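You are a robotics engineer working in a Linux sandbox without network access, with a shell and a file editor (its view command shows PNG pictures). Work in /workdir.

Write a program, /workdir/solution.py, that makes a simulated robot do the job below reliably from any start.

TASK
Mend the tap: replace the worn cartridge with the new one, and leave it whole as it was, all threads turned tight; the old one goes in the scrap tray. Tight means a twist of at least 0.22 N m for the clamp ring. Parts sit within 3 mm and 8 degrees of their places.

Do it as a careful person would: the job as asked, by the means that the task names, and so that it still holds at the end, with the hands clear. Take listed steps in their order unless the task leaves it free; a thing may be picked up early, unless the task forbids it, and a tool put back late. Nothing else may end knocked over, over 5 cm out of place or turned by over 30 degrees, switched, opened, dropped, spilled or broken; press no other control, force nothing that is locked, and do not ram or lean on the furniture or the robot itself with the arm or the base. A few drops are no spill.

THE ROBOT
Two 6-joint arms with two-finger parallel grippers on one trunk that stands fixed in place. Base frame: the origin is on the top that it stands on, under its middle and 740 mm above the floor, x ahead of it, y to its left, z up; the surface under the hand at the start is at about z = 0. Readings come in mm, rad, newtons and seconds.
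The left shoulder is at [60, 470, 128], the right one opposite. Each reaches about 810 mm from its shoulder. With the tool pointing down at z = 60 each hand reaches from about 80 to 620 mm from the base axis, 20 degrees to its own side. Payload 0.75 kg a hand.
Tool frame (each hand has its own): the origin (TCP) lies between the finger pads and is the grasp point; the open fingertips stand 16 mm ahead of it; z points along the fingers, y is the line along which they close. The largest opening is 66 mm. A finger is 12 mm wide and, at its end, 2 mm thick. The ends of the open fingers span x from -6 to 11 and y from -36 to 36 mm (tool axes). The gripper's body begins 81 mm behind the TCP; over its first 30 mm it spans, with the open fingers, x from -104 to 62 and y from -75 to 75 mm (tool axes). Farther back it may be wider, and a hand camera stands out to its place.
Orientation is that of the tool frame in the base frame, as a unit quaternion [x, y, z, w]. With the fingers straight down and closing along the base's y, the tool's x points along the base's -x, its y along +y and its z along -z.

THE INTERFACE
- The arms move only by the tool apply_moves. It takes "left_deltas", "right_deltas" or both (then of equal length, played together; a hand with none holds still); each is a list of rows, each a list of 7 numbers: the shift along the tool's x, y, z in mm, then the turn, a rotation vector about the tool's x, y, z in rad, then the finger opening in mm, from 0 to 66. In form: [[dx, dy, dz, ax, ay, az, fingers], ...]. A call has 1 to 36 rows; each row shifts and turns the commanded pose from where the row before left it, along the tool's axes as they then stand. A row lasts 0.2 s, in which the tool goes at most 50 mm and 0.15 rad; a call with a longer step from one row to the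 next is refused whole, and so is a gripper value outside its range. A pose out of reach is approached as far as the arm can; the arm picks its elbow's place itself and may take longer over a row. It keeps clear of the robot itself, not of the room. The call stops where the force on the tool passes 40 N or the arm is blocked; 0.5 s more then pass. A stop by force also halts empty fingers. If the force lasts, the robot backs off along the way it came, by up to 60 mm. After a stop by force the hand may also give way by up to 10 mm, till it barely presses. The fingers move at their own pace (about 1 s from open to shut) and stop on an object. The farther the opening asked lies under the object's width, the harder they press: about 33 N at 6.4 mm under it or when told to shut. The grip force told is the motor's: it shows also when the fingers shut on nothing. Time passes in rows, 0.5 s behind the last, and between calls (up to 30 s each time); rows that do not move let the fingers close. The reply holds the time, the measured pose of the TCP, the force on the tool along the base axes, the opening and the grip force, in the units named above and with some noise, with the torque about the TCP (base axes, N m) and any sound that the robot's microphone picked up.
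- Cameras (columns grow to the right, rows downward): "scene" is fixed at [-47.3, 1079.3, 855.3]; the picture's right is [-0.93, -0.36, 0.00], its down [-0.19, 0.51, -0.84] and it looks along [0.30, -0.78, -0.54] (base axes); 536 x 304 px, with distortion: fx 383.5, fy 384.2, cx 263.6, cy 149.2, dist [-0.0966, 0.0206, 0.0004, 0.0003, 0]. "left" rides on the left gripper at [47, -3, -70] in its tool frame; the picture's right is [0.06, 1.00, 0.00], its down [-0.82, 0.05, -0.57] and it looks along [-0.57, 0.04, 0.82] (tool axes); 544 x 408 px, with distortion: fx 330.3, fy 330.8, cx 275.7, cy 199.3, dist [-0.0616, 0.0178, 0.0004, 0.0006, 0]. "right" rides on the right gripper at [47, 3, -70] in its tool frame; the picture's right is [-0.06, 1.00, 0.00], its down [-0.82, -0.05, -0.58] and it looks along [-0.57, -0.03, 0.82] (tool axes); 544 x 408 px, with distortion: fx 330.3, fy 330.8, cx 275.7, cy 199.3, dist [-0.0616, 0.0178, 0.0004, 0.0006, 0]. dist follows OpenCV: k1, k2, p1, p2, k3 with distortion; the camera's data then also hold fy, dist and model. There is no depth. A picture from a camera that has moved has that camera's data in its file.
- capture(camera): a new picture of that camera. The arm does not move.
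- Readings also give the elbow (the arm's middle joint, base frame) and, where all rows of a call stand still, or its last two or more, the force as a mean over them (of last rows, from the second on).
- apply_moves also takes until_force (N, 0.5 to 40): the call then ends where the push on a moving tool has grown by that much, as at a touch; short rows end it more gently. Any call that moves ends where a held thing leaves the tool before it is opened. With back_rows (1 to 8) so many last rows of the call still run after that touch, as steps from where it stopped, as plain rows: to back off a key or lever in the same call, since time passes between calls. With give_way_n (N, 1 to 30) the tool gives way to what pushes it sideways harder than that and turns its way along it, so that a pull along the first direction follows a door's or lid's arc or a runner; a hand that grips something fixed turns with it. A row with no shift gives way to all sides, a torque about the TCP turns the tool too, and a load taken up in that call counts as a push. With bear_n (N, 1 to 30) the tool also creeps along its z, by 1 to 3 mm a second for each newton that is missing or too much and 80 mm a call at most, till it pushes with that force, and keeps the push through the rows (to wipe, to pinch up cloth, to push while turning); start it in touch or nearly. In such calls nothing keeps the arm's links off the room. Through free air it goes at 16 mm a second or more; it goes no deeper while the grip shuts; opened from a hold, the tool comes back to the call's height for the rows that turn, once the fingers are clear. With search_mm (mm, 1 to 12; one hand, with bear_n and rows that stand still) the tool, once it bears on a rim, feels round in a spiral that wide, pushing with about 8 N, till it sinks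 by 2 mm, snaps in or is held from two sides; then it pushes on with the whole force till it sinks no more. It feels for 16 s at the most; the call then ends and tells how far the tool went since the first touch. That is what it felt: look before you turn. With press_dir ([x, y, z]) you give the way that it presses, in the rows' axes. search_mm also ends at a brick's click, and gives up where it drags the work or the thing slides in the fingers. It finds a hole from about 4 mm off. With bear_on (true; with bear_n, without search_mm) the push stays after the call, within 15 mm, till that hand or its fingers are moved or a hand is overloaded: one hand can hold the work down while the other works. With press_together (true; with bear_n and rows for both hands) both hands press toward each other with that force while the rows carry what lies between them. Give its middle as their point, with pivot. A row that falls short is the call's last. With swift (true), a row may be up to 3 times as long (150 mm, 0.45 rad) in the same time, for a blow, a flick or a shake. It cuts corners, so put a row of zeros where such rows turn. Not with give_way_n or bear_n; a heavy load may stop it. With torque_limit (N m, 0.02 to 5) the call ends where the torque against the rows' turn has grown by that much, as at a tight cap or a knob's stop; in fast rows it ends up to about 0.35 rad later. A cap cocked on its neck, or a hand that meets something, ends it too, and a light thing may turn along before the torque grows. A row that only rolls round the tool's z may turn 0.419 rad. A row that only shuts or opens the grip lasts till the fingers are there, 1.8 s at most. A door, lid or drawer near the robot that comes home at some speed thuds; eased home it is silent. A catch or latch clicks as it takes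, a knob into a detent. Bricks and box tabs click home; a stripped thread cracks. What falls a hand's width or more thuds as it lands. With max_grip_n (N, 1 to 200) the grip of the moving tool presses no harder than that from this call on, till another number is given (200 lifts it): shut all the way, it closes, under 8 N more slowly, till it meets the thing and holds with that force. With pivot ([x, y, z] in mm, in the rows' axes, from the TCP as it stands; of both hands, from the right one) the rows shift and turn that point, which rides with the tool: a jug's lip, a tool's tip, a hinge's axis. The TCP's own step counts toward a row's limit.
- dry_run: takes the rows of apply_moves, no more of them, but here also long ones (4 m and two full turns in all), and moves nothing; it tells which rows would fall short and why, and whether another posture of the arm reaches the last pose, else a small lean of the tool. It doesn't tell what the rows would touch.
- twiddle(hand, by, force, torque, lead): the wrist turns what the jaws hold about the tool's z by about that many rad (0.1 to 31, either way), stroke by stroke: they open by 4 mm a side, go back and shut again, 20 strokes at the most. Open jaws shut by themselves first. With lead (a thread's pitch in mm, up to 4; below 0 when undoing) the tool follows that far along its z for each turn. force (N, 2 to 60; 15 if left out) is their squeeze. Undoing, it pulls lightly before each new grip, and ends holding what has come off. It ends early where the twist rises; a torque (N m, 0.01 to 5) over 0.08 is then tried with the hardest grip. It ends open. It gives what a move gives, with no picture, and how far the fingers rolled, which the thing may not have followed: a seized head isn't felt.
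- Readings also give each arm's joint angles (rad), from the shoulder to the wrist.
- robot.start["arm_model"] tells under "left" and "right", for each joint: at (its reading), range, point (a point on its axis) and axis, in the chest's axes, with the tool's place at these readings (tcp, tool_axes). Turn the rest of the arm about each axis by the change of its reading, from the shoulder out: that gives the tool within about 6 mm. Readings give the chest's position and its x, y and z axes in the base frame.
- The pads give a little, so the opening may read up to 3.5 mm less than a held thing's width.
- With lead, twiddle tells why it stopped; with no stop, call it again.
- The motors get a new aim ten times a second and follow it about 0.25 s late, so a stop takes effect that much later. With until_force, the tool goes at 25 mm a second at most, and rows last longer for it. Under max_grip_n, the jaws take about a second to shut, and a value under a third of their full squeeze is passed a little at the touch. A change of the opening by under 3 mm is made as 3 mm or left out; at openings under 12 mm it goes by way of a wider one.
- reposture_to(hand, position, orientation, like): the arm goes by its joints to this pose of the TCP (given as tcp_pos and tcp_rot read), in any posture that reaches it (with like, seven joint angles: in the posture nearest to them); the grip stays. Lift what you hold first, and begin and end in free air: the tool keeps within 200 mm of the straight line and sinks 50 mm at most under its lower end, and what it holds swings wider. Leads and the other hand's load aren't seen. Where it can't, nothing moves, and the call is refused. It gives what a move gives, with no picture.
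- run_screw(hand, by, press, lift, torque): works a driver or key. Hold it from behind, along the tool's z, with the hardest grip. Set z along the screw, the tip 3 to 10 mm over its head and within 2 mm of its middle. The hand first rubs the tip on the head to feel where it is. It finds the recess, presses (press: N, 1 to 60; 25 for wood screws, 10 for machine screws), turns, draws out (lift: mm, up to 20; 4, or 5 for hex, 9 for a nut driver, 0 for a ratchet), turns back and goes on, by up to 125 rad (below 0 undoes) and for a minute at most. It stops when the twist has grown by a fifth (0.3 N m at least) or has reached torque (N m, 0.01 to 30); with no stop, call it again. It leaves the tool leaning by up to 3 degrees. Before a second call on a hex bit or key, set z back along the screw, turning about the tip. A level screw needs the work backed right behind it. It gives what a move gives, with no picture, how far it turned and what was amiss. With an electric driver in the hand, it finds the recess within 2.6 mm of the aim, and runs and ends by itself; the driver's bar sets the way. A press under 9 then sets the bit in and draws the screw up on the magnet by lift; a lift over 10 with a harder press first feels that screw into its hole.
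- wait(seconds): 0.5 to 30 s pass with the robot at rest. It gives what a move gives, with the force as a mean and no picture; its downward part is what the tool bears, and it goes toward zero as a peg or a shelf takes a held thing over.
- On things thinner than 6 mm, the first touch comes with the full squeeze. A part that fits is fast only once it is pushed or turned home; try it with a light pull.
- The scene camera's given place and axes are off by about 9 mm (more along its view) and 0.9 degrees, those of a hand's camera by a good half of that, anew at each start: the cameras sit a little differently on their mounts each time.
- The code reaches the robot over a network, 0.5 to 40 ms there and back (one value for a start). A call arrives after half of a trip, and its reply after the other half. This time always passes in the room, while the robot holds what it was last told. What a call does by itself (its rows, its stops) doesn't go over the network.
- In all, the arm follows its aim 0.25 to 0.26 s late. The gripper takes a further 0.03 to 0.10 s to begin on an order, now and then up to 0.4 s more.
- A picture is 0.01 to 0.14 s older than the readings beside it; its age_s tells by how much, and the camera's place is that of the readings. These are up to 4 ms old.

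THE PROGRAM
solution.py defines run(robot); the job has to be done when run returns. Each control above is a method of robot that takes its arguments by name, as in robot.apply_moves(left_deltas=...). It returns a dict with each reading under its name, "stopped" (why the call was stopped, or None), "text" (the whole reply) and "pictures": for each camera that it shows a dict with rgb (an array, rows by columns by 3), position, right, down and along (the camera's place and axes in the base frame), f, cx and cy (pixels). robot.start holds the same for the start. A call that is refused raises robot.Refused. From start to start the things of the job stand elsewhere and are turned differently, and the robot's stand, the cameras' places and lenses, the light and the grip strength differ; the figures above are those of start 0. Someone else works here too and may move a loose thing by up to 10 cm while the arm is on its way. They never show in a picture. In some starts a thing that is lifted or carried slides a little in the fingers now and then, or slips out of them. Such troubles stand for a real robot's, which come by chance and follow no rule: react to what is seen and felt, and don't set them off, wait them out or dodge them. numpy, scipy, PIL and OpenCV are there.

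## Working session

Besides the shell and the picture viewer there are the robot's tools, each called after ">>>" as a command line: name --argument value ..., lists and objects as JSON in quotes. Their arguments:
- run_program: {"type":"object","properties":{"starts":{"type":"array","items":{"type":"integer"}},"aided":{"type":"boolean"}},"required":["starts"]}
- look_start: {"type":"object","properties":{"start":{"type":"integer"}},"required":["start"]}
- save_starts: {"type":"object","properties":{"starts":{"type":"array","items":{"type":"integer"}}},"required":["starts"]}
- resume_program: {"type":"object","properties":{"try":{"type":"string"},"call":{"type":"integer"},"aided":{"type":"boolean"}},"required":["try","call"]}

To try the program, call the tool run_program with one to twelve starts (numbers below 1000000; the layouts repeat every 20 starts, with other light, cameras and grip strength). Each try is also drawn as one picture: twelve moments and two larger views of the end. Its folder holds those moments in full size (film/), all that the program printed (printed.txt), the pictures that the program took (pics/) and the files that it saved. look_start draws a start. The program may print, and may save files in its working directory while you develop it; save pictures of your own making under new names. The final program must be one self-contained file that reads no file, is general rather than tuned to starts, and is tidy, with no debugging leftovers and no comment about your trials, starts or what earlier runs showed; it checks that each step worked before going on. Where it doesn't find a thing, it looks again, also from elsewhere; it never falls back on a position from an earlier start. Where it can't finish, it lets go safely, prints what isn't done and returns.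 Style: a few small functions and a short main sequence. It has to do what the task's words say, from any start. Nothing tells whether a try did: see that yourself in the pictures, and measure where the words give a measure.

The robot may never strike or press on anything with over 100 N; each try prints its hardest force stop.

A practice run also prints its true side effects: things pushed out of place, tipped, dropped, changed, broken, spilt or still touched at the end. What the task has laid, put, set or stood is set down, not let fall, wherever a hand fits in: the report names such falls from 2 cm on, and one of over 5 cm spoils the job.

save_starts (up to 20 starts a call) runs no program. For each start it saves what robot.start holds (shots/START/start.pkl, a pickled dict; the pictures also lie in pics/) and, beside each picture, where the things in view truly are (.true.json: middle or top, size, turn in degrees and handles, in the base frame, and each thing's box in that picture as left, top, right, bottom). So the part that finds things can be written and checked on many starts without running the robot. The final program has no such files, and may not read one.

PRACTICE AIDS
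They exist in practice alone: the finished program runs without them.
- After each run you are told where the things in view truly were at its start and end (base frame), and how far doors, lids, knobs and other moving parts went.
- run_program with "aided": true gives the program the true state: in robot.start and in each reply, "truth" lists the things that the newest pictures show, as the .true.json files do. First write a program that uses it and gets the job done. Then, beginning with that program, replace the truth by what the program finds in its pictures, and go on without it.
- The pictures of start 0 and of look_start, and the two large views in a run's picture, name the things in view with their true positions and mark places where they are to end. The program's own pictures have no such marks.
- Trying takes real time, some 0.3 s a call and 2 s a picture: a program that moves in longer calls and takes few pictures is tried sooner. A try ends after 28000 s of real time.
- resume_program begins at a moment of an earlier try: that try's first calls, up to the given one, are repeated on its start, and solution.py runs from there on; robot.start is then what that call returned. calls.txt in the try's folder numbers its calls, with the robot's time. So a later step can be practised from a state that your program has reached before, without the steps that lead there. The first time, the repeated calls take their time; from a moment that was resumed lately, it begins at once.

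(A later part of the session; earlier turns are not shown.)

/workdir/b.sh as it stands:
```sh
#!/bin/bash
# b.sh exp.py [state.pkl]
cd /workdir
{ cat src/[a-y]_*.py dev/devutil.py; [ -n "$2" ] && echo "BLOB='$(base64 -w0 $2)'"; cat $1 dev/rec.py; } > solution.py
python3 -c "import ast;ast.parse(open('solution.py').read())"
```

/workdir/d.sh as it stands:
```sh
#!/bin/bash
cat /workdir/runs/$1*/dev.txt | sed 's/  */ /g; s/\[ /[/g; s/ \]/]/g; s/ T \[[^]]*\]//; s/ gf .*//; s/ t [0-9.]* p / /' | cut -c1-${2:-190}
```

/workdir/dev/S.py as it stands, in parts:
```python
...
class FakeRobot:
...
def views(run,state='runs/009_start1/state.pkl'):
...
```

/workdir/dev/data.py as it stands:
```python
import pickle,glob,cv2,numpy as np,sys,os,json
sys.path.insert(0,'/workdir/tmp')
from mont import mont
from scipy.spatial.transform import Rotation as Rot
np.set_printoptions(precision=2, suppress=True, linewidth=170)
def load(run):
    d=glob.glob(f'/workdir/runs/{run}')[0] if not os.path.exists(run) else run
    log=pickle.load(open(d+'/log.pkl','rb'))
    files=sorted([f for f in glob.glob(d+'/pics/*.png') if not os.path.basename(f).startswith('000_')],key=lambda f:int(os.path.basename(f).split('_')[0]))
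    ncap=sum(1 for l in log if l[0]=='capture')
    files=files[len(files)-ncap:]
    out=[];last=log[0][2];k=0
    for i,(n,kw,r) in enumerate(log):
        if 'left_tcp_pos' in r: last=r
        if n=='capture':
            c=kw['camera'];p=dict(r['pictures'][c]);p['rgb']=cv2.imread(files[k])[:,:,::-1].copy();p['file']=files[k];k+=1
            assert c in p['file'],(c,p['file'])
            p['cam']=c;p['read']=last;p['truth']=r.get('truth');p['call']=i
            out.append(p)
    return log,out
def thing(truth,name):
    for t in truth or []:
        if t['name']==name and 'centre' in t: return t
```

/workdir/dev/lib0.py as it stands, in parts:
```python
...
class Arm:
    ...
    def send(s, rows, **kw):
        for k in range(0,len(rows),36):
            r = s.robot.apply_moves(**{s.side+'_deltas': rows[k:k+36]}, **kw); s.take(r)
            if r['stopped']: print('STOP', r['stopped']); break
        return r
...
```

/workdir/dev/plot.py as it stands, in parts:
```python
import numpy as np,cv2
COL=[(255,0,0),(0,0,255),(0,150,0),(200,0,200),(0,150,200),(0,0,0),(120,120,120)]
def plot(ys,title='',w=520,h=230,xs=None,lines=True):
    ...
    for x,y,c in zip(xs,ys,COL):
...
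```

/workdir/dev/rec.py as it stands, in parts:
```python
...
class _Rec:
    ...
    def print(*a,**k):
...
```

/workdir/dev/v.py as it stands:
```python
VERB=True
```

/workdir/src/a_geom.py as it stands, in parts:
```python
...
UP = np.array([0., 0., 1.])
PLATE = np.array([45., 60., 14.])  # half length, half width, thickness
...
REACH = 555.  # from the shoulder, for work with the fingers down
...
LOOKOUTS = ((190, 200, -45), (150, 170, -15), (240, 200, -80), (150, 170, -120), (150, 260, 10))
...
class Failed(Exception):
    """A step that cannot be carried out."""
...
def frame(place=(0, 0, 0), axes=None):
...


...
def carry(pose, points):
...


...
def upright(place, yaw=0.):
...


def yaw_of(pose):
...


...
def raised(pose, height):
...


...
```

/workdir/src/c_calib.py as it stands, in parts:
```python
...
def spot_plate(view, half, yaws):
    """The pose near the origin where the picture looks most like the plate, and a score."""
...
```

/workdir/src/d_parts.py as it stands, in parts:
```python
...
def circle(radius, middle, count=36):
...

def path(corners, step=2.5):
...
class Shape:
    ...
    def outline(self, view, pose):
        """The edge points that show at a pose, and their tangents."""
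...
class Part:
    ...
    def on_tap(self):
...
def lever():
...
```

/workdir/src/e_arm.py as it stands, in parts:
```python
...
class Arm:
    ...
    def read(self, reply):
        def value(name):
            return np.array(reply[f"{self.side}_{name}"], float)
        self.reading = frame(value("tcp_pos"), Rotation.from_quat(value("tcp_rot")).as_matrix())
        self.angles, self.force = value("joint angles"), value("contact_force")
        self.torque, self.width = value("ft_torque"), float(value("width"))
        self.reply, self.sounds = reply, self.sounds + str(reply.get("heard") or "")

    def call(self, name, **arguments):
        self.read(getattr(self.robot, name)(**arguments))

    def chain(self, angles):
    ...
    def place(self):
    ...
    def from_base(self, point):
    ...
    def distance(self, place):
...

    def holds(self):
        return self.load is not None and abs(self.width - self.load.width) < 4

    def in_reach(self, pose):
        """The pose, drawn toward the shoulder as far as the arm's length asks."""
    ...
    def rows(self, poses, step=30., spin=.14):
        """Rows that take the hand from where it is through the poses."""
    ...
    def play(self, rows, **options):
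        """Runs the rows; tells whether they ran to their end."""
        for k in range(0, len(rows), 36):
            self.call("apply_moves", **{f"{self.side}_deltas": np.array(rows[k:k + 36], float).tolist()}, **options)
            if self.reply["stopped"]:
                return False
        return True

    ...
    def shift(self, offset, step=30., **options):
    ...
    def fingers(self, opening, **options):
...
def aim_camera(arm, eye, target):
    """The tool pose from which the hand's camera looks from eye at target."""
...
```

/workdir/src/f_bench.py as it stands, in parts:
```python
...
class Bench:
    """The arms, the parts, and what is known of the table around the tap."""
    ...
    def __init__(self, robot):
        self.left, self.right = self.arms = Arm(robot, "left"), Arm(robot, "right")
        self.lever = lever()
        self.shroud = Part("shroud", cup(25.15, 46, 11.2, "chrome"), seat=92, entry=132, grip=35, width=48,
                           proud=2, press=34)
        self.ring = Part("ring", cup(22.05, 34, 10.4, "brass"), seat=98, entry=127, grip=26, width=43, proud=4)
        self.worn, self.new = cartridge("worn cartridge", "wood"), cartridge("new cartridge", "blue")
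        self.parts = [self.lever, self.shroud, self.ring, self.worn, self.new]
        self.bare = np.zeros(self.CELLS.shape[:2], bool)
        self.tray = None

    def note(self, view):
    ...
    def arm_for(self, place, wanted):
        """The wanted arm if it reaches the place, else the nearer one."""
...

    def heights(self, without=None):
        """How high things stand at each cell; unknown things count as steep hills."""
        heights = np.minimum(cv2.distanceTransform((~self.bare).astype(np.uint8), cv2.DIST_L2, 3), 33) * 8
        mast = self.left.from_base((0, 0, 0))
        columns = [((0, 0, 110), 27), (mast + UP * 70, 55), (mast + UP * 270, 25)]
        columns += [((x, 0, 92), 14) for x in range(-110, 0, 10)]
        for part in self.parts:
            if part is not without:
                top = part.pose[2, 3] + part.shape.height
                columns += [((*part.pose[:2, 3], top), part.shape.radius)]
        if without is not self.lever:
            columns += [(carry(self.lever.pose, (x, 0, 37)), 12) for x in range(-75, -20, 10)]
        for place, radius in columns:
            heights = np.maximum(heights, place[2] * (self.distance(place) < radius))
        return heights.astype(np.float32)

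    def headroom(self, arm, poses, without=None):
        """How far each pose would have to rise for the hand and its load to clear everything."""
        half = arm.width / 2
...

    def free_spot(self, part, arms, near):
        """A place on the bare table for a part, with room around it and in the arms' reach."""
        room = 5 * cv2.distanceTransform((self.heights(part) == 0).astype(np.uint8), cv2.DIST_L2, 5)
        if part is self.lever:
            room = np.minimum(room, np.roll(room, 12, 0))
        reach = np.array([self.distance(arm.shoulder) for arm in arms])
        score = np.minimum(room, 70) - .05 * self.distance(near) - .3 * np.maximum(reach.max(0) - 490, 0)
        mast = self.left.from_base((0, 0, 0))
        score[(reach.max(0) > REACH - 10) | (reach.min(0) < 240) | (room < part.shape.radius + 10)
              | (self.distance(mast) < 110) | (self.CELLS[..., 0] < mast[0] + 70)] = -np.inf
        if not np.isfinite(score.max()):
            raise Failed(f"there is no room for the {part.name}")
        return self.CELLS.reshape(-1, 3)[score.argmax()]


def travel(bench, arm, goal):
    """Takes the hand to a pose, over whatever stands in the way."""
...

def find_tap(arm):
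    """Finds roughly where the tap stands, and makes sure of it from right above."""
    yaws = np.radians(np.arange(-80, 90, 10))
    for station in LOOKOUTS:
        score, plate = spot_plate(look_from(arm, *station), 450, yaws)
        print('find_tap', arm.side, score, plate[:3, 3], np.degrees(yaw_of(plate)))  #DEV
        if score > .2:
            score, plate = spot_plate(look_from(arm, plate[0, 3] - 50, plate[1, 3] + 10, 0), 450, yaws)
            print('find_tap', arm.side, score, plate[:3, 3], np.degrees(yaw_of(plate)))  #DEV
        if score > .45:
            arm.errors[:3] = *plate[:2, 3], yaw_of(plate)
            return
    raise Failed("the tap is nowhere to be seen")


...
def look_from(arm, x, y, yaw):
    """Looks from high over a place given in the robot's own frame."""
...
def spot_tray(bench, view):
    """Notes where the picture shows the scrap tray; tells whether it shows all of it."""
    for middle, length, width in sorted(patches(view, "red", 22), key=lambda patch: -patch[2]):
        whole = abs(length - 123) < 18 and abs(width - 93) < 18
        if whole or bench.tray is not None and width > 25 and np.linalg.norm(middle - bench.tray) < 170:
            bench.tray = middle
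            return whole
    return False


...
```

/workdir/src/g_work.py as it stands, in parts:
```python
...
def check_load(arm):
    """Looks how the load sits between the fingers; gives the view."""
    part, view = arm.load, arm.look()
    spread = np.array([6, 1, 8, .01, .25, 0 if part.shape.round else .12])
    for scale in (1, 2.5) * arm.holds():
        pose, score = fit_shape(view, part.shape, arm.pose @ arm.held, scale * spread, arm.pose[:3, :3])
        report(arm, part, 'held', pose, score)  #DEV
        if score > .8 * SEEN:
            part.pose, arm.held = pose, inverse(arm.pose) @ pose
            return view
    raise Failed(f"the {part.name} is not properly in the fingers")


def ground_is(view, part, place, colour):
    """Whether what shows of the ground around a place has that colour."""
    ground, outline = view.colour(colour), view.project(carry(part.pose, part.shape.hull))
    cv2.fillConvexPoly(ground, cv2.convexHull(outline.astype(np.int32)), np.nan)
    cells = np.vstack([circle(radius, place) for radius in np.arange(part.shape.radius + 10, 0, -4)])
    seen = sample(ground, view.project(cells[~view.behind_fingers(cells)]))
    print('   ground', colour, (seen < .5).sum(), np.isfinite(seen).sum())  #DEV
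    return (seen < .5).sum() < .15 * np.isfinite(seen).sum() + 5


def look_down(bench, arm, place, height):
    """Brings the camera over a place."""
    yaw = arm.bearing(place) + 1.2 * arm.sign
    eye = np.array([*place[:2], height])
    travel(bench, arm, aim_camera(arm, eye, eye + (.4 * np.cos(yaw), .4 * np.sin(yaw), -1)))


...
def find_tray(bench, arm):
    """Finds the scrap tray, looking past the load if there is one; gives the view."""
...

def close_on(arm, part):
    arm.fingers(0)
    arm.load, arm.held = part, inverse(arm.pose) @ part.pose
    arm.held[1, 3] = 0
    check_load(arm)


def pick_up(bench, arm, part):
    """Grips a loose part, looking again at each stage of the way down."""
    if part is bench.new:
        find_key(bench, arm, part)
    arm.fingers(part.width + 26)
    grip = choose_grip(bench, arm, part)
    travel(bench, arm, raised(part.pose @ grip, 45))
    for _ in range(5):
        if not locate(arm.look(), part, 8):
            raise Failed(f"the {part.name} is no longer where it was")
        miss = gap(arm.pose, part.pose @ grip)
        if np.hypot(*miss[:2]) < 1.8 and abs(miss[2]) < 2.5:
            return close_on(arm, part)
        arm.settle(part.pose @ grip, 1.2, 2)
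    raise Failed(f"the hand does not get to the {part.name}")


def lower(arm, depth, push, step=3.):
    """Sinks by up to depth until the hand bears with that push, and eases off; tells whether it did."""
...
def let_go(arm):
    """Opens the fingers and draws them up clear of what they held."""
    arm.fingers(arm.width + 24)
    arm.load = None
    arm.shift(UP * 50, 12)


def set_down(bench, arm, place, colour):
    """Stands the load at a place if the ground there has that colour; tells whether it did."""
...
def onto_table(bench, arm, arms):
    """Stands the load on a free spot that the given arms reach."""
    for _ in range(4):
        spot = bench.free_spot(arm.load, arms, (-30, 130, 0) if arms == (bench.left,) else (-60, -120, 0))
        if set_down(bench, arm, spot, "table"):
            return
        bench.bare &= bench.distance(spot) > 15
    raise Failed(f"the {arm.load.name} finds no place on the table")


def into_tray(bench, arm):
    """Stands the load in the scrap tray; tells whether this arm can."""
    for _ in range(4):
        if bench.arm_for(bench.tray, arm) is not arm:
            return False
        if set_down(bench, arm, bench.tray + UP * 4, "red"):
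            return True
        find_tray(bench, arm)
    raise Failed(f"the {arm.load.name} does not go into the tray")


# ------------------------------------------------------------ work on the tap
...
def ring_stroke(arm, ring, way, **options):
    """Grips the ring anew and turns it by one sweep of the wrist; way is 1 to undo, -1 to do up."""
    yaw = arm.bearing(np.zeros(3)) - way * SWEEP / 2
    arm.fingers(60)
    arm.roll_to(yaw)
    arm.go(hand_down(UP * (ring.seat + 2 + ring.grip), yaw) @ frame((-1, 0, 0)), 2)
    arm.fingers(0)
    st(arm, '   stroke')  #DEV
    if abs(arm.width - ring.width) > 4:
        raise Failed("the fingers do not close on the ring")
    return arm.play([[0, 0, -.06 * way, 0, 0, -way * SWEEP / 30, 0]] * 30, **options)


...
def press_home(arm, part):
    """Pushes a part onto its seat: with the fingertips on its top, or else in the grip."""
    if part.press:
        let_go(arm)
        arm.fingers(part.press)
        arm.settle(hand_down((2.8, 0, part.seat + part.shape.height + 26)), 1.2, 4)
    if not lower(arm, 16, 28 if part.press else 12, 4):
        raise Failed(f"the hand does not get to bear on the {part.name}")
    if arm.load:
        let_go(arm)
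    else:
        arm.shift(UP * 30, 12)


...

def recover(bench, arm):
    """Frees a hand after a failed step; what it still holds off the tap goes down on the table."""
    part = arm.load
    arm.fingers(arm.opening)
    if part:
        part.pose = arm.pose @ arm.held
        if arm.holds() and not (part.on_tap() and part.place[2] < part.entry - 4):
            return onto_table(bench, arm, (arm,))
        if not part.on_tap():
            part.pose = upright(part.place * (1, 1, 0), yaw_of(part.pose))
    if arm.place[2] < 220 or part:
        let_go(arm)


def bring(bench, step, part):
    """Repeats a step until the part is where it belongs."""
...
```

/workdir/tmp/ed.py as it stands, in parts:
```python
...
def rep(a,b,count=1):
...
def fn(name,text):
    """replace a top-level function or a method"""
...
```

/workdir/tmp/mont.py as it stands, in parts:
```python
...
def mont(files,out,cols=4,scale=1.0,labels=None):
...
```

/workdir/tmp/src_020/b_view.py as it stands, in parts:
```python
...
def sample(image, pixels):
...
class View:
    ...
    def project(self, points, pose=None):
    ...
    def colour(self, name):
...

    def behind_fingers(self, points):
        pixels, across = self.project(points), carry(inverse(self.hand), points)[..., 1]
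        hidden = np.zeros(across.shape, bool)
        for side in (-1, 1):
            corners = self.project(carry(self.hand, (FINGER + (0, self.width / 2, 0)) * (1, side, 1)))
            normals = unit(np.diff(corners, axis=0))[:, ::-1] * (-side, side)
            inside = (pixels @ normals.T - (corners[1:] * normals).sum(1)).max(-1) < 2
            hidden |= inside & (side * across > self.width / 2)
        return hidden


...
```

```bash
cd /workdir && cat > tmp/e5.py <<'EOF'
from ed import *
fn('find_tap','''
def find_tap(arm):
    """Finds roughly where the tap stands; its spout has to face the robot, more or less."""
    for station in LOOKOUTS:
        score, plate = spot_plate(look_from(arm, *station), 450, np.radians(np.arange(-40, 41, 10)))
        print('find_tap', arm.side, score, plate[:3, 3], np.degrees(yaw_of(plate)))  #DEV
        if score > .3:
            arm.errors[:3] = *plate[:2, 3], yaw_of(plate)
            return
    raise Failed("the tap is nowhere to be seen")
''')
rep('''    def holds(self):
        return self.load is not None and abs(self.width - self.load.width) < 4
''','''    def holds(self, part):
        return abs(self.width - part.width) < 4 and self.squeeze > 12
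''')
rep('''        self.torque, self.width = value("ft_torque"), float(value("width"))
''','''        self.torque, self.width, self.squeeze = value("ft_torque"), float(value("width")), value("gripper_force")
''')
rep('''        self.read(getattr(self.robot, name)(**arguments))
''','''        try:
            self.read(self.robot.apply_moves(**{f"{self.side}_deltas": np.array(rows, float).tolist()}, **options))
        except self.robot.Refused as refusal:
            raise Failed(f"a move was refused ({refusal})") from refusal
        if self.load and not self.holds(self.load):
            raise Failed(f"the {self.load.name} is slipping from the fingers")
''')
rep('def call(self, name, **arguments):','def send(self, rows, **options):')
rep('''self.call("apply_moves", **{f"{self.side}_deltas": np.array(rows[k:k + 36], float).tolist()}, **options)''','self.send(rows[k:k + 36], **options)')
rep('for scale in (1, 2.5) * arm.holds():','for scale in (1, 2.5):')
rep('''    arm.fingers(0)
    arm.load, arm.held = part''','''    arm.fingers(0)
    if not arm.holds(part):
        raise Failed(f"the fingers do not close on the {part.name}")
    arm.load, arm.held = part''')
rep('if abs(arm.width - ring.width) > 4:','if not arm.holds(ring):')
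rep('''    arm.fingers(arm.width + 24)
    arm.load = None
''','''    arm.load = None
    arm.fingers(arm.width + 24)
''')
rep('''            return close_on(arm, part)
        arm.settle''','''            close_on(arm, part)
            arm.shift(UP * 50, 12)
            return
        arm.settle''')
fn('recover','''
def recover(bench, arm):
    """Frees a hand after a failed step; what it still holds off the tap goes down on the table."""
    part, arm.load = arm.load, None
    if part:
        arm.fingers(0)
        part.pose = arm.pose @ arm.held
        if arm.holds(part) and not (part.on_tap() and part.place[2] < part.entry - 4):
            arm.load = part
            return onto_table(bench, arm, (arm,))
        if not part.on_tap():
            part.pose = upright(part.place * (1, 1, 0), yaw_of(part.pose))
    if part or arm.place[2] < 220:
        let_go(arm)
''')
rep('''    if not lower(arm, 16, 28 if part.press else 12, 4):''','''    if not lower(arm, 16, 28 if part.proud else 14, 4):''')
EOF
(cd tmp && python3 e5.py); ./b.sh dev/v.py
```

```text
(no output)
```

>>> run_program --starts '[100,102,117,118,119,120,121,122,123,124,125,126]' --aided true

```text
start 100: the program ran to its end; ended at 737 s after 448 calls; force stops 0; side effects: none; picture: runs/024_start100/film.png
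truly, at the start (base frame, mm): new cartridge middle [324.0, -30.0, 33.0], turned 45.0 degrees; tap lever middle [320.0, 100.0, 157.0], turned -90.0 degrees; chrome shroud middle [350.0, 100.0, 115.0], turned -90.0 degrees; scrap tray top [197.0, -61.0, 4.0], turned -176.0 degrees; leaflet middle [562.0, 222.0, 133.0], turned -95.0 degrees; scrap tray middle [197.0, -61.0, 13.0], turned -176.0 degrees
truly, at the end (base frame, mm): tap lever middle [320.0, 100.0, 157.0], turned -89.0 degrees; chrome shroud middle [350.0, 100.0, 115.0], turned -90.0 degrees; worn cartridge middle [204.0, -67.0, 37.0], turned -91.0 degrees; scrap tray top [197.0, -61.0, 4.0], turned -176.0 degrees; scrap tray middle [197.0, -61.0, 13.0], turned -176.0 degrees; leaflet middle [562.0, 222.0, 133.0], turned -95.0 degrees

start 102: the program ran to its end; ended at 699 s after 433 calls; force stops 0; side effects: none; picture: runs/024_start102/film.png
truly, at the start (base frame, mm): new cartridge middle [171.0, -132.0, 33.0], turned 35.0 degrees; tap lever middle [170.0, 0.0, 157.0], turned -90.0 degrees; chrome shroud middle [200.0, 0.0, 115.0], turned -90.0 degrees; scrap tray top [117.0, -246.0, 4.0], turned 43.0 degrees; leaflet middle [474.0, 275.0, 133.0], turned -77.0 degrees; scrap tray middle [117.0, -246.0, 13.0], turned 43.0 degrees
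truly, at the end (base frame, mm): tap lever middle [170.0, 0.0, 157.0], turned -89.0 degrees; chrome shroud middle [200.0, 0.0, 115.0], turned -92.0 degrees; worn cartridge middle [115.0, -244.0, 37.0], turned -88.0 degrees; scrap tray top [117.0, -246.0, 4.0], turned 43.0 degrees; scrap tray middle [117.0, -246.0, 13.0], turned 43.0 degrees; leaflet middle [474.0, 275.0, 133.0], turned -77.0 degrees

start 117: the program ran to its end; ended at 686 s after 433 calls; force stops 0; side effects: none; picture: runs/024_start117/film.png
truly, at the start (base frame, mm): new cartridge middle [140.0, -182.0, 33.0], turned -96.0 degrees; tap lever middle [220.0, 50.0, 157.0], turned -90.0 degrees; chrome shroud middle [250.0, 50.0, 115.0], turned -90.0 degrees; scrap tray top [292.0, -161.0, 4.0], turned -64.0 degrees; scrap tray middle [292.0, -161.0, 13.0], turned -64.0 degrees; leaflet middle [528.0, 250.0, 133.0], turned -105.0 degrees
truly, at the end (base frame, mm): tap lever middle [220.0, 50.0, 158.0], turned -90.0 degrees; chrome shroud middle [250.0, 50.0, 115.0], turned -89.0 degrees; worn cartridge middle [286.0, -160.0, 37.0], turned -88.0 degrees; scrap tray top [292.0, -161.0, 4.0], turned -64.0 degrees; scrap tray middle [292.0, -161.0, 13.0], turned -64.0 degrees; leaflet middle [528.0, 250.0, 133.0], turned -105.0 degrees

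start 118: the program ran to its end; ended at 688 s after 419 calls; force stops 0; side effects: none; picture: runs/024_start118/film.png
truly, at the start (base frame, mm): new cartridge middle [251.0, -19.0, 33.0], turned -36.0 degrees; tap lever middle [220.0, 100.0, 157.0], turned -90.0 degrees; chrome shroud middle [250.0, 100.0, 115.0], turned -90.0 degrees; scrap tray top [186.0, -130.0, 4.0], turned -59.0 degrees; leaflet middle [470.0, 373.0, 133.0], turned -77.0 degrees
truly, at the end (base frame, mm): tap lever middle [220.0, 100.0, 157.0], turned -90.0 degrees; chrome shroud middle [250.0, 100.0, 115.0], turned -90.0 degrees; worn cartridge middle [188.0, -134.0, 37.0], turned -89.0 degrees; scrap tray top [186.0, -130.0, 4.0], turned -59.0 degrees; scrap tray middle [186.0, -130.0, 13.0], turned -59.0 degrees; leaflet middle [470.0, 373.0, 133.0], turned -77.0 degrees

start 119: the program ran to its end; ended at 683 s after 433 calls; force stops 0; side effects: none; picture: runs/024_start119/film.png
truly, at the start (base frame, mm): new cartridge middle [293.0, -78.0, 33.0], turned 125.0 degrees; tap lever middle [270.0, 100.0, 157.0], turned -90.0 degrees; chrome shroud middle [300.0, 100.0, 115.0], turned -90.0 degrees; scrap tray top [143.0, -126.0, 4.0], turned -53.0 degrees; leaflet middle [565.0, 325.0, 133.0], turned -86.0 degrees
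truly, at the end (base frame, mm): tap lever middle [270.0, 100.0, 157.0], turned -90.0 degrees; chrome shroud middle [300.0, 100.0, 115.0], turned -91.0 degrees; worn cartridge middle [141.0, -127.0, 37.0], turned -90.0 degrees; scrap tray top [143.0, -126.0, 4.0], turned -53.0 degrees; scrap tray middle [143.0, -126.0, 13.0], turned -53.0 degrees; leaflet middle [565.0, 325.0, 133.0], turned -86.0 degrees

start 120: the program ran to its end; ended at 730 s after 432 calls; force stops 0; side effects: none; picture: runs/024_start120/film.png
truly, at the start (base frame, mm): new cartridge middle [324.0, -30.0, 33.0], turned 45.0 degrees; tap lever middle [320.0, 100.0, 157.0], turned -90.0 degrees; chrome shroud middle [350.0, 100.0, 115.0], turned -90.0 degrees; scrap tray top [197.0, -61.0, 4.0], turned -176.0 degrees; leaflet middle [562.0, 222.0, 133.0], turned -95.0 degrees; scrap tray middle [197.0, -61.0, 13.0], turned -176.0 degrees
truly, at the end (base frame, mm): tap lever middle [320.0, 100.0, 157.0], turned -89.0 degrees; chrome shroud middle [350.0, 100.0, 115.0], turned -90.0 degrees; worn cartridge middle [200.0, -66.0, 37.0], turned -90.0 degrees; scrap tray top [197.0, -61.0, 4.0], turned -176.0 degrees; scrap tray middle [197.0, -61.0, 13.0], turned -176.0 degrees; leaflet middle [562.0, 222.0, 133.0], turned -95.0 degrees

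start 121: the program ran to its end; ended at 665 s after 402 calls; force stops 0; side effects: none; picture: runs/024_start121/film.png
truly, at the start (base frame, mm): new cartridge middle [292.0, -30.0, 33.0], turned 141.0 degrees; tap lever middle [270.0, 100.0, 157.0], turned -90.0 degrees; chrome shroud middle [300.0, 100.0, 115.0], turned -90.0 degrees; scrap tray top [145.0, -19.0, 4.0], turned -69.0 degrees; leaflet middle [630.0, 228.0, 133.0], turned -93.0 degrees; scrap tray middle [145.0, -19.0, 13.0], turned -69.0 degrees
truly, at the end (base frame, mm): tap lever middle [270.0, 100.0, 157.0], turned -90.0 degrees; chrome shroud middle [300.0, 100.0, 115.0], turned -89.0 degrees; worn cartridge middle [148.0, -13.0, 37.0], turned -91.0 degrees; scrap tray top [145.0, -19.0, 4.0], turned -69.0 degrees; scrap tray middle [145.0, -19.0, 13.0], turned -69.0 degrees

start 122: the program ran to its end; ended at 684 s after 425 calls; force stops 0; side effects: none; picture: runs/024_start122/film.png
truly, at the start (base frame, mm): new cartridge middle [171.0, -132.0, 33.0], turned 35.0 degrees; tap lever middle [170.0, 0.0, 157.0], turned -90.0 degrees; chrome shroud middle [200.0, 0.0, 115.0], turned -90.0 degrees; scrap tray top [117.0, -246.0, 4.0], turned 43.0 degrees; leaflet middle [474.0, 275.0, 133.0], turned -77.0 degrees; scrap tray middle [117.0, -246.0, 13.0], turned 43.0 degrees
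truly, at the end (base frame, mm): tap lever middle [170.0, 0.0, 157.0], turned -89.0 degrees; chrome shroud middle [200.0, 0.0, 115.0], turned -92.0 degrees; worn cartridge middle [114.0, -223.0, 37.0], turned -92.0 degrees; scrap tray top [117.0, -246.0, 4.0], turned 43.0 degrees; scrap tray middle [117.0, -246.0, 13.0], turned 43.0 degrees; leaflet middle [474.0, 275.0, 133.0], turned -77.0 degrees

start 123: the program ran to its end; ended at 753 s after 450 calls; force stops 0; side effects: none; picture: runs/024_start123/film.png
truly, at the start (base frame, mm): new cartridge middle [306.0, -58.0, 33.0], turned 61.0 degrees; tap lever middle [320.0, 100.0, 157.0], turned -90.0 degrees; chrome shroud middle [350.0, 100.0, 115.0], turned -90.0 degrees; scrap tray top [186.0, -111.0, 4.0], turned 44.0 degrees; scrap tray middle [186.0, -111.0, 13.0], turned 44.0 degrees; leaflet middle [567.0, 270.0, 133.0], turned -79.0 degrees
truly, at the end (base frame, mm): tap lever middle [320.0, 100.0, 157.0], turned -90.0 degrees; chrome shroud middle [350.0, 100.0, 115.0], turned -93.0 degrees; worn cartridge middle [188.0, -105.0, 37.0], turned -92.0 degrees; scrap tray top [186.0, -111.0, 4.0], turned 44.0 degrees; scrap tray middle [186.0, -111.0, 13.0], turned 44.0 degrees; leaflet middle [567.0, 270.0, 133.0], turned -79.0 degrees

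start 124: the program ran to its end; ended at 690 s after 440 calls; force stops 0; side effects: none; picture: runs/024_start124/film.png
truly, at the start (base frame, mm): new cartridge middle [386.0, -22.0, 33.0], turned -117.0 degrees; tap lever middle [170.0, 100.0, 157.0], turned -90.0 degrees; chrome shroud middle [200.0, 100.0, 115.0], turned -90.0 degrees; scrap tray top [179.0, -80.0, 4.0], turned 32.0 degrees; leaflet middle [408.0, 370.0, 133.0], turned -99.0 degrees
truly, at the end (base frame, mm): tap lever middle [170.0, 100.0, 158.0], turned -90.0 degrees; chrome shroud middle [200.0, 100.0, 115.0], turned -90.0 degrees; worn cartridge middle [182.0, -81.0, 37.0], turned -90.0 degrees; scrap tray top [179.0, -80.0, 4.0], turned 32.0 degrees; leaflet middle [409.0, 370.0, 133.0], turned -99.0 degrees; scrap tray middle [179.0, -80.0, 13.0], turned 32.0 degrees

start 125: the program ran to its end; ended at 653 s after 398 calls; force stops 0; side effects: none; picture: runs/024_start125/film.png
truly, at the start (base frame, mm): new cartridge middle [224.0, 34.0, 33.0], turned -104.0 degrees; tap lever middle [320.0, 100.0, 157.0], turned -90.0 degrees; chrome shroud middle [350.0, 100.0, 115.0], turned -90.0 degrees; leaflet middle [604.0, 371.0, 133.0], turned -96.0 degrees
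truly, at the end (base frame, mm): tap lever middle [320.0, 100.0, 157.0], turned -90.0 degrees; chrome shroud middle [350.0, 100.0, 115.0], turned -90.0 degrees; worn cartridge middle [313.0, -132.0, 37.0], turned -91.0 degrees; scrap tray middle [322.0, -135.0, 13.0], turned 174.0 degrees

start 126: the program ran to its end; ended at 702 s after 439 calls; force stops 0; side effects: none; picture: runs/024_start126/film.png
truly, at the start (base frame, mm): new cartridge middle [121.0, -149.0, 33.0], turned 149.0 degrees; tap lever middle [270.0, 100.0, 157.0], turned -90.0 degrees; chrome shroud middle [300.0, 100.0, 115.0], turned -90.0 degrees; scrap tray top [253.0, -135.0, 4.0], turned 100.0 degrees; scrap tray middle [253.0, -135.0, 13.0], turned 100.0 degrees; leaflet middle [596.0, 342.0, 133.0], turned -77.0 degrees
truly, at the end (base frame, mm): tap lever middle [270.0, 99.0, 157.0], turned -89.0 degrees; chrome shroud middle [300.0, 100.0, 115.0], turned -90.0 degrees; worn cartridge middle [255.0, -140.0, 37.0], turned -91.0 degrees; scrap tray top [253.0, -135.0, 4.0], turned 100.0 degrees; scrap tray middle [253.0, -135.0, 13.0], turned 100.0 degrees; leaflet middle [596.0, 342.0, 133.0], turned -77.0 degrees
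```

```bash
cd /workdir; python3 tmp/stat.py 024; python3 -c "
import json
for t in json.load(open('shots/4/pics/000_scene.true.json')):
    print(t)" | cut -c1-400; python3 tmp/mp.py 3 0.75 - 024_start124:4,46,48 
```

```text
024_start100 {'new': 94.0, 'T': 0.45, 'ring': 98.4, 'shroud': 91.5, 'lever': 140.6} 4 [3, 3, 4, 2] snap@25.0 lower
024_start102 {'new': 93.3, 'T': 0.47, 'ring': 98.2, 'shroud': 92.4, 'lever': 141.0} 4 [4, 3, 4, 2] snap@21.5 lower
024_start117 {'new': 92.4, 'T': 0.5, 'ring': 97.5, 'shroud': 91.0, 'lever': 140.2} 4 [3, 3, 4, 3] snap@21.5 lower
024_start118 {'new': 92.0, 'T': 0.57, 'ring': 98.4, 'shroud': 91.7, 'lever': 140.7} 5 [3, 9, 4, 3] snap@27.4 lower
024_start119 {'new': 93.7, 'T': 0.44, 'ring': 99.5, 'shroud': 92.9, 'lever': 141.8} 4 [3, 3, 4, 2] snap@21.9 lower
024_start120 {'new': 93.6, 'T': 0.44, 'ring': 98.2, 'shroud': 91.5, 'lever': 140.0} 4 [3, 3, 8, 4] snap@27.3 lower
024_start121 {'new': 92.4, 'T': 0.46, 'ring': 98.3, 'shroud': 91.6, 'lever': 141.1} 4 [4, 3, 4, 3] snap@20.8 lower
024_start122 {'new': 92.7, 'T': 0.52, 'ring': 98.5, 'shroud': 91.9, 'lever': 141.2} 4 [2, 3, 4, 2] snap@28.1 lower
024_start123 {'new': 93.5, 'T': 0.54, 'ring': 98.1, 'shroud': 90.9, 'lever': 140.5} 5 [3, 3, 8, 2] snap@21.6 lower
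024_start124 {'new': 93.4, 'T': 0.54, 'ring': 98.7, 'shroud': 92.1, 'lever': 140.8} 4 [3, 3, 4, 3] snap@23.4 lower
024_start125 {'new': 92.3, 'T': 0.47, 'ring': 98.7, 'shroud': 91.9, 'lever': 140.8} 4 [2, 4, 4, 3] snap@19.8 lower
024_start126 {'new': 91.6, 'T': 0.52, 'ring': 98.1, 'shroud': 91.9, 'lever': 140.8} 4 [4, 3, 4, 2] snap@22.4 lower
('held', 'lever') [0.38 0.38 0.39 0.39 0.4  0.4  0.41 0.43] 0.49
('held', 'new') [0.35 0.37 0.41 0.42 0.42 0.42 0.44 0.45] 0.54
('held', 'ring') [0.39 0.39 0.39 0.4  0.42 0.42 0.42 0.43] 0.52
('held', 'shroud') [0.41 0.43 0.44 0.44 0.45 0.45 0.45 0.45] 0.55
('held', 'worn') [0.37 0.38 0.39 0.39 0.39 0.4  0.4  0.4 ] 0.44
('locate', 'lever') [0.41 0.42 0.44 0.44 0.44 0.45 0.45 0.45] 0.48
('locate', 'new') [0.38 0.38 0.39 0.39 0.39 0.39 0.4  0.4 ] 0.49
('locate', 'ring') [0.43 0.47 0.47 0.47 0.48 0.48 0.48 0.5 ] 0.55
('locate', 'shroud') [0.37 0.41 0.41 0.42 0.42 0.43 0.43 0.44] 0.5
('locate', 'worn') [0.37 0.41 0.42 0.44 0.44 0.44 0.45 0.45] 0.49
time_s
things
```

View /workdir/runs/024_start124/film.png

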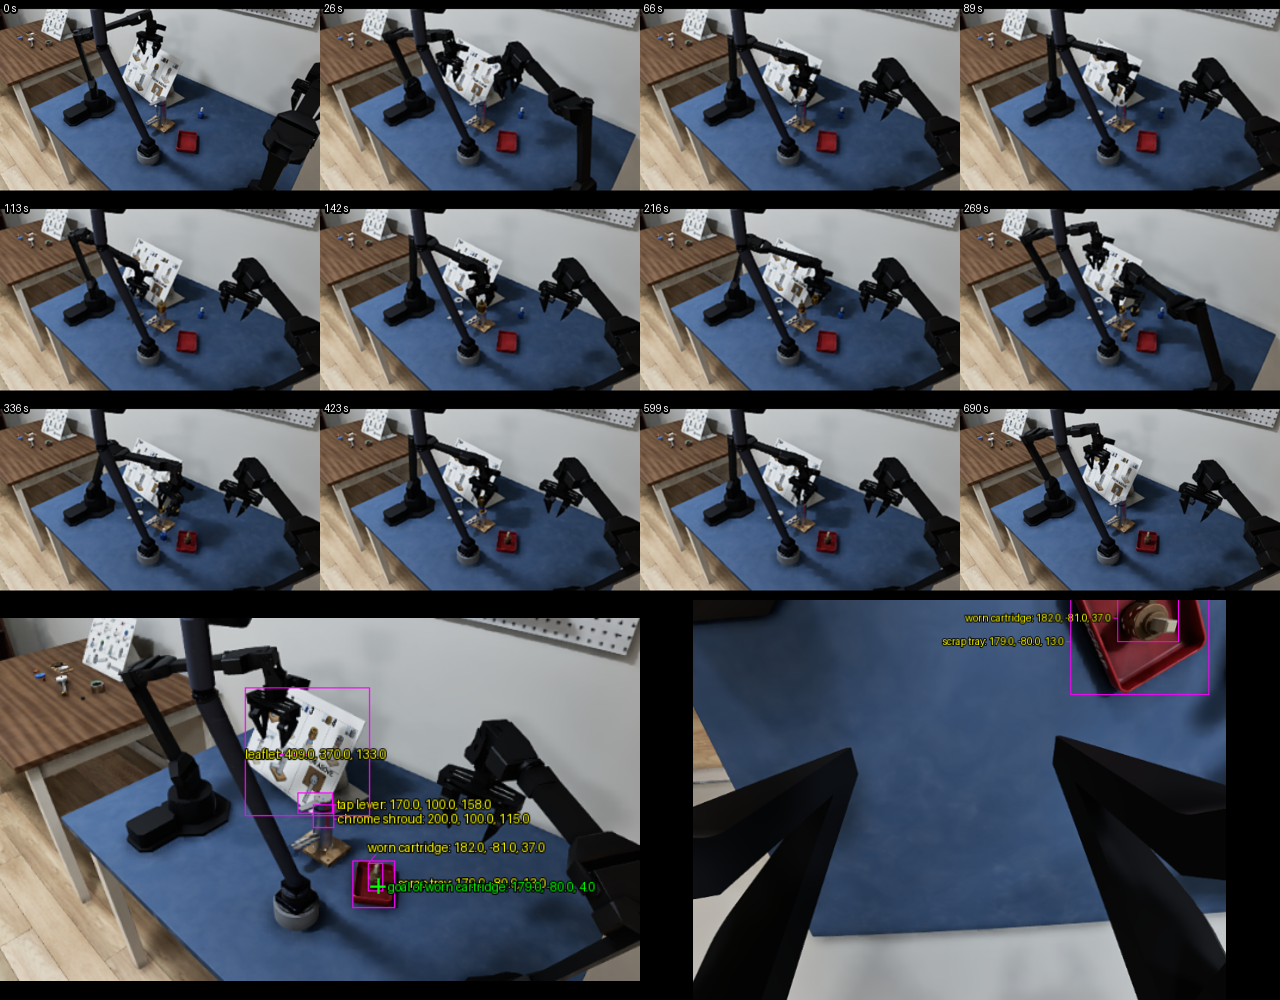

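```bash
cd /workdir && cat > tmp/leaf.py <<'EOF'
import pickle,numpy as np,glob,sys
from scipy.spatial.transform import Rotation as R
np.set_printoptions(precision=1,suppress=True,linewidth=200)
for pat in sys.argv[1:]:
  for d in sorted(glob.glob(f'/workdir/runs/{pat}*')):
    L=pickle.load(open(d+'/log.pkl','rb')); o=[]; last=None
    for i,(n,k,p) in enumerate(L):
        for t in p.get('truth') or []:
            if t['name']=='leaflet' and (n=='capture' or i==0) and t['centre']!=last: last=t['centre']; o.append((i,last)); T=t
    print(d[-12:],o)
print(T)
EOF
python3 tmp/leaf.py 021_start4 023_start100 024
```

```text
s/021_start4 [(0, [408.0, 370.0, 133.0]), (151, [411.0, 370.0, 133.0]), (463, [412.0, 370.0, 133.0])]
023_start100 [(0, [562.0, 222.0, 133.0]), (317, [563.0, 222.0, 133.0])]
024_start100 [(0, [562.0, 222.0, 133.0])]
024_start102 [(0, [474.0, 275.0, 133.0])]
024_start117 [(0, [528.0, 250.0, 133.0])]
024_start118 [(0, [470.0, 373.0, 133.0])]
024_start119 [(0, [565.0, 325.0, 133.0])]
024_start120 [(0, [562.0, 222.0, 133.0])]
024_start121 [(0, [630.0, 228.0, 133.0])]
024_start122 [(0, [474.0, 275.0, 133.0])]
024_start123 [(0, [567.0, 270.0, 133.0])]
024_start124 [(0, [408.0, 370.0, 133.0]), (156, [409.0, 370.0, 133.0])]
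024_start125 [(0, [604.0, 371.0, 133.0])]
024_start126 [(0, [596.0, 342.0, 133.0])]
{'name': 'leaflet', 'centre': [596.0, 342.0, 133.0], 'size': [420.0, 193.0, 265.0], 'yaw': -77.0, 'tilt': 0, 'foot_top_z': [0.0, 265.0]}
```

```bash
cd /workdir && ./d.sh 024_start124 150 | awk -F'[][]' '$2>=145 && $2<=158'; python3 -c "
import cv2,numpy as np
ims=[cv2.resize(cv2.imread(f'runs/{r}/map.png'),None,fx=2,fy=2,interpolation=0) for r in ('024_start124','022_start11','023_start114')]
cv2.imwrite('tmp/b.png',np.hstack(ims))"; python3 tmp/mp.py 3 0.75 - 024_start124:148,150,156; python3 -c "
import cv2,numpy as np
a=cv2.imread('tmp/a.png');b=cv2.imread('tmp/b.png');b=cv2.resize(b,(a.shape[1],b.shape[0]*a.shape[1]//b.shape[1]));cv2.imwrite('tmp/a.png',np.vstack([a,b]))"
```

```text
[145] lift l [0.88 2.05 195.3] tilt [2.03 0.71] yaw -0.4 F [1. -1.4 -8.] w 43.3
[146] held ring l 0.54 [-3.7 2.6 172.1] tilt [1.3 -1.6] ERR [-1.3 -0.8 0.1] yaw 0 | true tilt 2 hand [4.3 -0.3 23.2]
[148] held ring l 0.57 [110.8 -2.3 82.8] tilt [-0.7 0.6] ERR [0.6 0.9 0.8] yaw 0 | true tilt 1 hand [3.8 -0. 23.4]
[148] ground table 0 209
[150] held ring l 0.60 [114.6 -4.1 30.6] tilt [-0.7 1.] ERR [0.4 1.1 0.6] yaw 0 | true tilt 1 hand [3.9 -0. 23.4]
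[150] ground table 0 104
[151] settle 1 [-1.94 -0.65 0.24] [-0.08 0.25 -0.]
[152] lower l [116.32 0.69 27.1] tilt [0.28 -0.26] yaw -0.4 F [-0.1 0.3 2.7] w 43.3
[153] lower l [116.05 0.36 24.82] tilt [0.17 -0.37] yaw -0.0 F [0.9 -2.4 4.7] w 43.3
[154] lower l [116.04 0.14 24.32] tilt [0.17 -0.37] yaw -0.0 F [-0.3 -0.4 8.3] w 43.3
[156] held ring l 0.57 [112.3 0.4 0.9] tilt [-0.2 -0.5] ERR [0.3 1.3 0.9] yaw 0 | true tilt 0 hand [3.9 0.2 23.4]
[158] KEEP 158
[158] BRING worn cartridge to_tray
```

View /workdir/tmp/a.png

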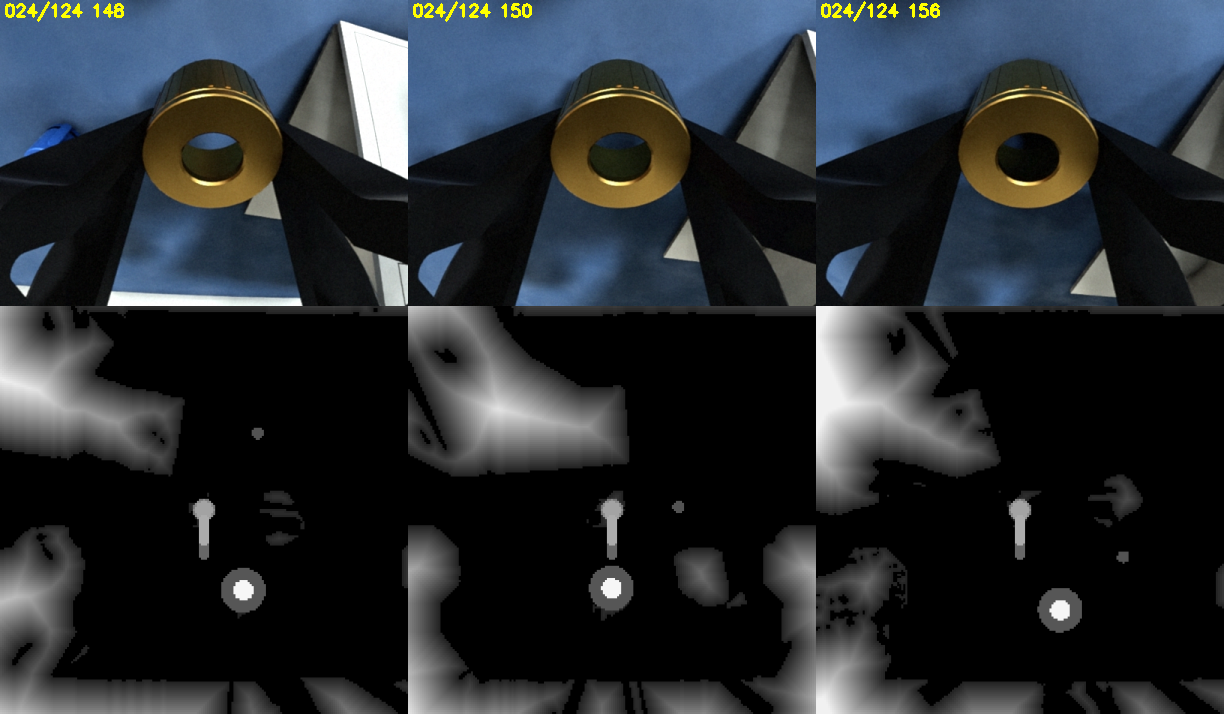

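```bash
cd /workdir && cat > tmp/e6.py <<'EOF'
from ed import *
fn('note','''
    def shown_as(self, view, image, height=0.):
        seen = np.nan_to_num(sample(image, view.project(self.CELLS + UP * height))) > .5
        return cv2.medianBlur(seen.astype(np.uint8), 5) > 0

    def note(self, view):
        """Notes where the picture shows the bare table, and not just its image in the chrome."""
        table = view.colour("table")
        view.blot(table, np.vstack([circle(34, UP * z) for z in (0, 180)]))
        view.blot(table, np.vstack([circle(18, (x, 0, z)) for x in (0, -110) for z in (50, 95)]))
        self.bare |= self.shown_as(view, table) & ~view.behind_fingers(self.CELLS)
''')
rep('''    def behind_fingers(self''','''    def blot(self, image, points):
        """Blots out what a body with these corners hides."""
        cv2.fillConvexPoly(image, cv2.convexHull(self.project(points).astype(np.int32)), np.nan)

    def behind_fingers(self''')
rep('''    ground, outline = view.colour(colour), view.project(carry(part.pose, part.shape.hull))
    cv2.fillConvexPoly(ground, cv2.convexHull(outline.astype(np.int32)), np.nan)
''','''    ground = view.colour(colour)
    view.blot(ground, carry(part.pose, part.shape.hull))
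''')
fn('heights','''
    def heights(self, without=None):
        """How high things stand at each cell; unknown things count as steep ridges."""
        unknown = cv2.morphologyEx(np.uint8(~self.bare & ~self.tray_cells), cv2.MORPH_CLOSE, np.ones((5, 5)))
        hills = np.minimum(10 * cv2.distanceTransform(unknown, cv2.DIST_L2, 3), 270)
        heights = np.maximum.reduce([unknown * cv2.dilate(hills, np.ones((1, 31))), 25 * self.tray_cells,
                                     PLATE[2] * (abs(self.CELLS) <= PLATE).all(-1)])
        mast = self.left.from_base((0, 0, 0))
        columns = [((0, 0, 110), 27), (mast + UP * 70, 55), (mast + UP * 270, 25)]
        columns += [((x, 0, 92), 14) for x in range(-110, 0, 10)]
        columns += [(part.place + UP * part.shape.height, part.shape.radius)
                    for part in self.parts if part is not without]
        if without is not self.lever:
            columns += [(carry(self.lever.pose, (x, 0, 37)), 12) for x in range(-75, -20, 10)]
        for place, radius in columns:
            heights = np.maximum(heights, place[2] * (self.distance(place) < radius))
        return heights.astype(np.float32)
''')
fn('free_spot','''
    def free_spot(self, part, arms, near):
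        """A place on the bare table for a part, with room for the hand and in the arms' reach."""
        room, elbow_room = [5 * cv2.distanceTransform(np.uint8(self.heights(part) <= height), cv2.DIST_L2, 5)
                            for height in (0, part.grip + 70)]
        if part is self.lever:
            room = np.minimum(room, np.roll(room, 12, 0))
        reach, mast = np.array([self.distance(arm.shoulder) for arm in arms]), self.left.from_base((0, 0, 0))
        score = (np.minimum(room, 70) + np.minimum(elbow_room, 100) - .05 * self.distance(near)
                 - .3 * np.maximum(reach.max(0) - 490, 0))
        score[(reach.max(0) > REACH - 10) | (reach.min(0) < 200) | (room < part.shape.radius + 10)
              | (self.distance(mast) < 110) | (self.CELLS[..., 0] < mast[0] + 70)] = -np.inf
        if not np.isfinite(score.max()):
            raise Failed(f"there is no room for the {part.name}")
        return self.CELLS.reshape(-1, 3)[score.argmax()]
''')
rep('''        self.tray = None
''','''        self.tray, self.tray_cells = None, self.bare.copy()
''')
rep('''            bench.tray = middle
            return whole''','''            bench.tray = middle
            bench.tray_cells = bench.shown_as(view, view.colour("red"), 22) & (bench.distance(middle) < 85)
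            return whole''')
rep('''    travel(bench, arm, aim_camera(arm, eye, eye + (.4 * np.cos(yaw), .4 * np.sin(yaw), -1)))''','''    goal = arm.in_reach(aim_camera(arm, eye, eye + (.4 * np.cos(yaw), .4 * np.sin(yaw), -1)))
    travel(bench, arm, raised(goal, np.clip(bench.headroom(arm, [goal])[0] + 15, 0, 100)))''')
fn('into_tray','''
def into_tray(bench, arm):
    """Stands the load in the scrap tray; tells whether this arm can."""
    for _ in range(4):
        if bench.arm_for(bench.tray, arm) is not arm:
            return False
        find_tray(bench, arm)
        if bench.arm_for(bench.tray, arm) is arm and set_down(bench, arm, bench.tray + UP * 4, "red"):
            return True
    raise Failed(f"the {arm.load.name} does not go into the tray")
''')
EOF
(cd tmp && python3 e6.py); cat > tmp/t15.py <<'EOF'
import sys,time;sys.path.insert(0,'/workdir/dev')
exec(open('/workdir/dev/S.py').read())
ims=[];lab=[]
for d in sys.argv[1:]:
    run=d.split('/')[-1]; k=min(glob.glob(f'/workdir/runs/{run}/keep_*'),key=lambda s:int(s.split('_')[-1][:-4])); K=pickle.load(open(k,'rb'))
    V=views(run,f'runs/{run}/state.pkl'); b=Bench(FakeRobot(pickle.load(open('/workdir/shots/1/start.pkl','rb'))))
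    for a,s in zip(b.arms,K['arms']): a.errors=s[0]
    vs=[v for c,v in V.items() if 6<c<=K['n']]
    for v in vs: b.note(v)
    any(spot_tray(b,v) for v in vs[::-1]); b.new.pose=K['poses'][4]
    for p in b.parts[:3]: p.pose=frame(b.free_spot(p,[b.left],(-30,130,0)))
    b.worn.pose=frame(b.free_spot(b.worn,b.arms,(-60,-120,0)))
    h=b.heights(); im=cv2.cvtColor(np.clip(h*.8+40*(h>0),0,255).astype(np.uint8),cv2.COLOR_GRAY2BGR)
    for p,c in zip(b.parts,[(0,255,0),(255,255,0),(0,255,255),(0,0,255),(255,0,0)]): im[b.distance(p.place)<14]=c
    ims.append(im[20:170,20:190][::-1,::-1].copy()); lab.append(run[9:])
mont(ims,'/workdir/tmp/a.png',4,1.8,lab)
EOF
python3 tmp/t15.py runs/024* 022_start11 022_start12 022_start13 023_start114
```

```text
(no output)
```

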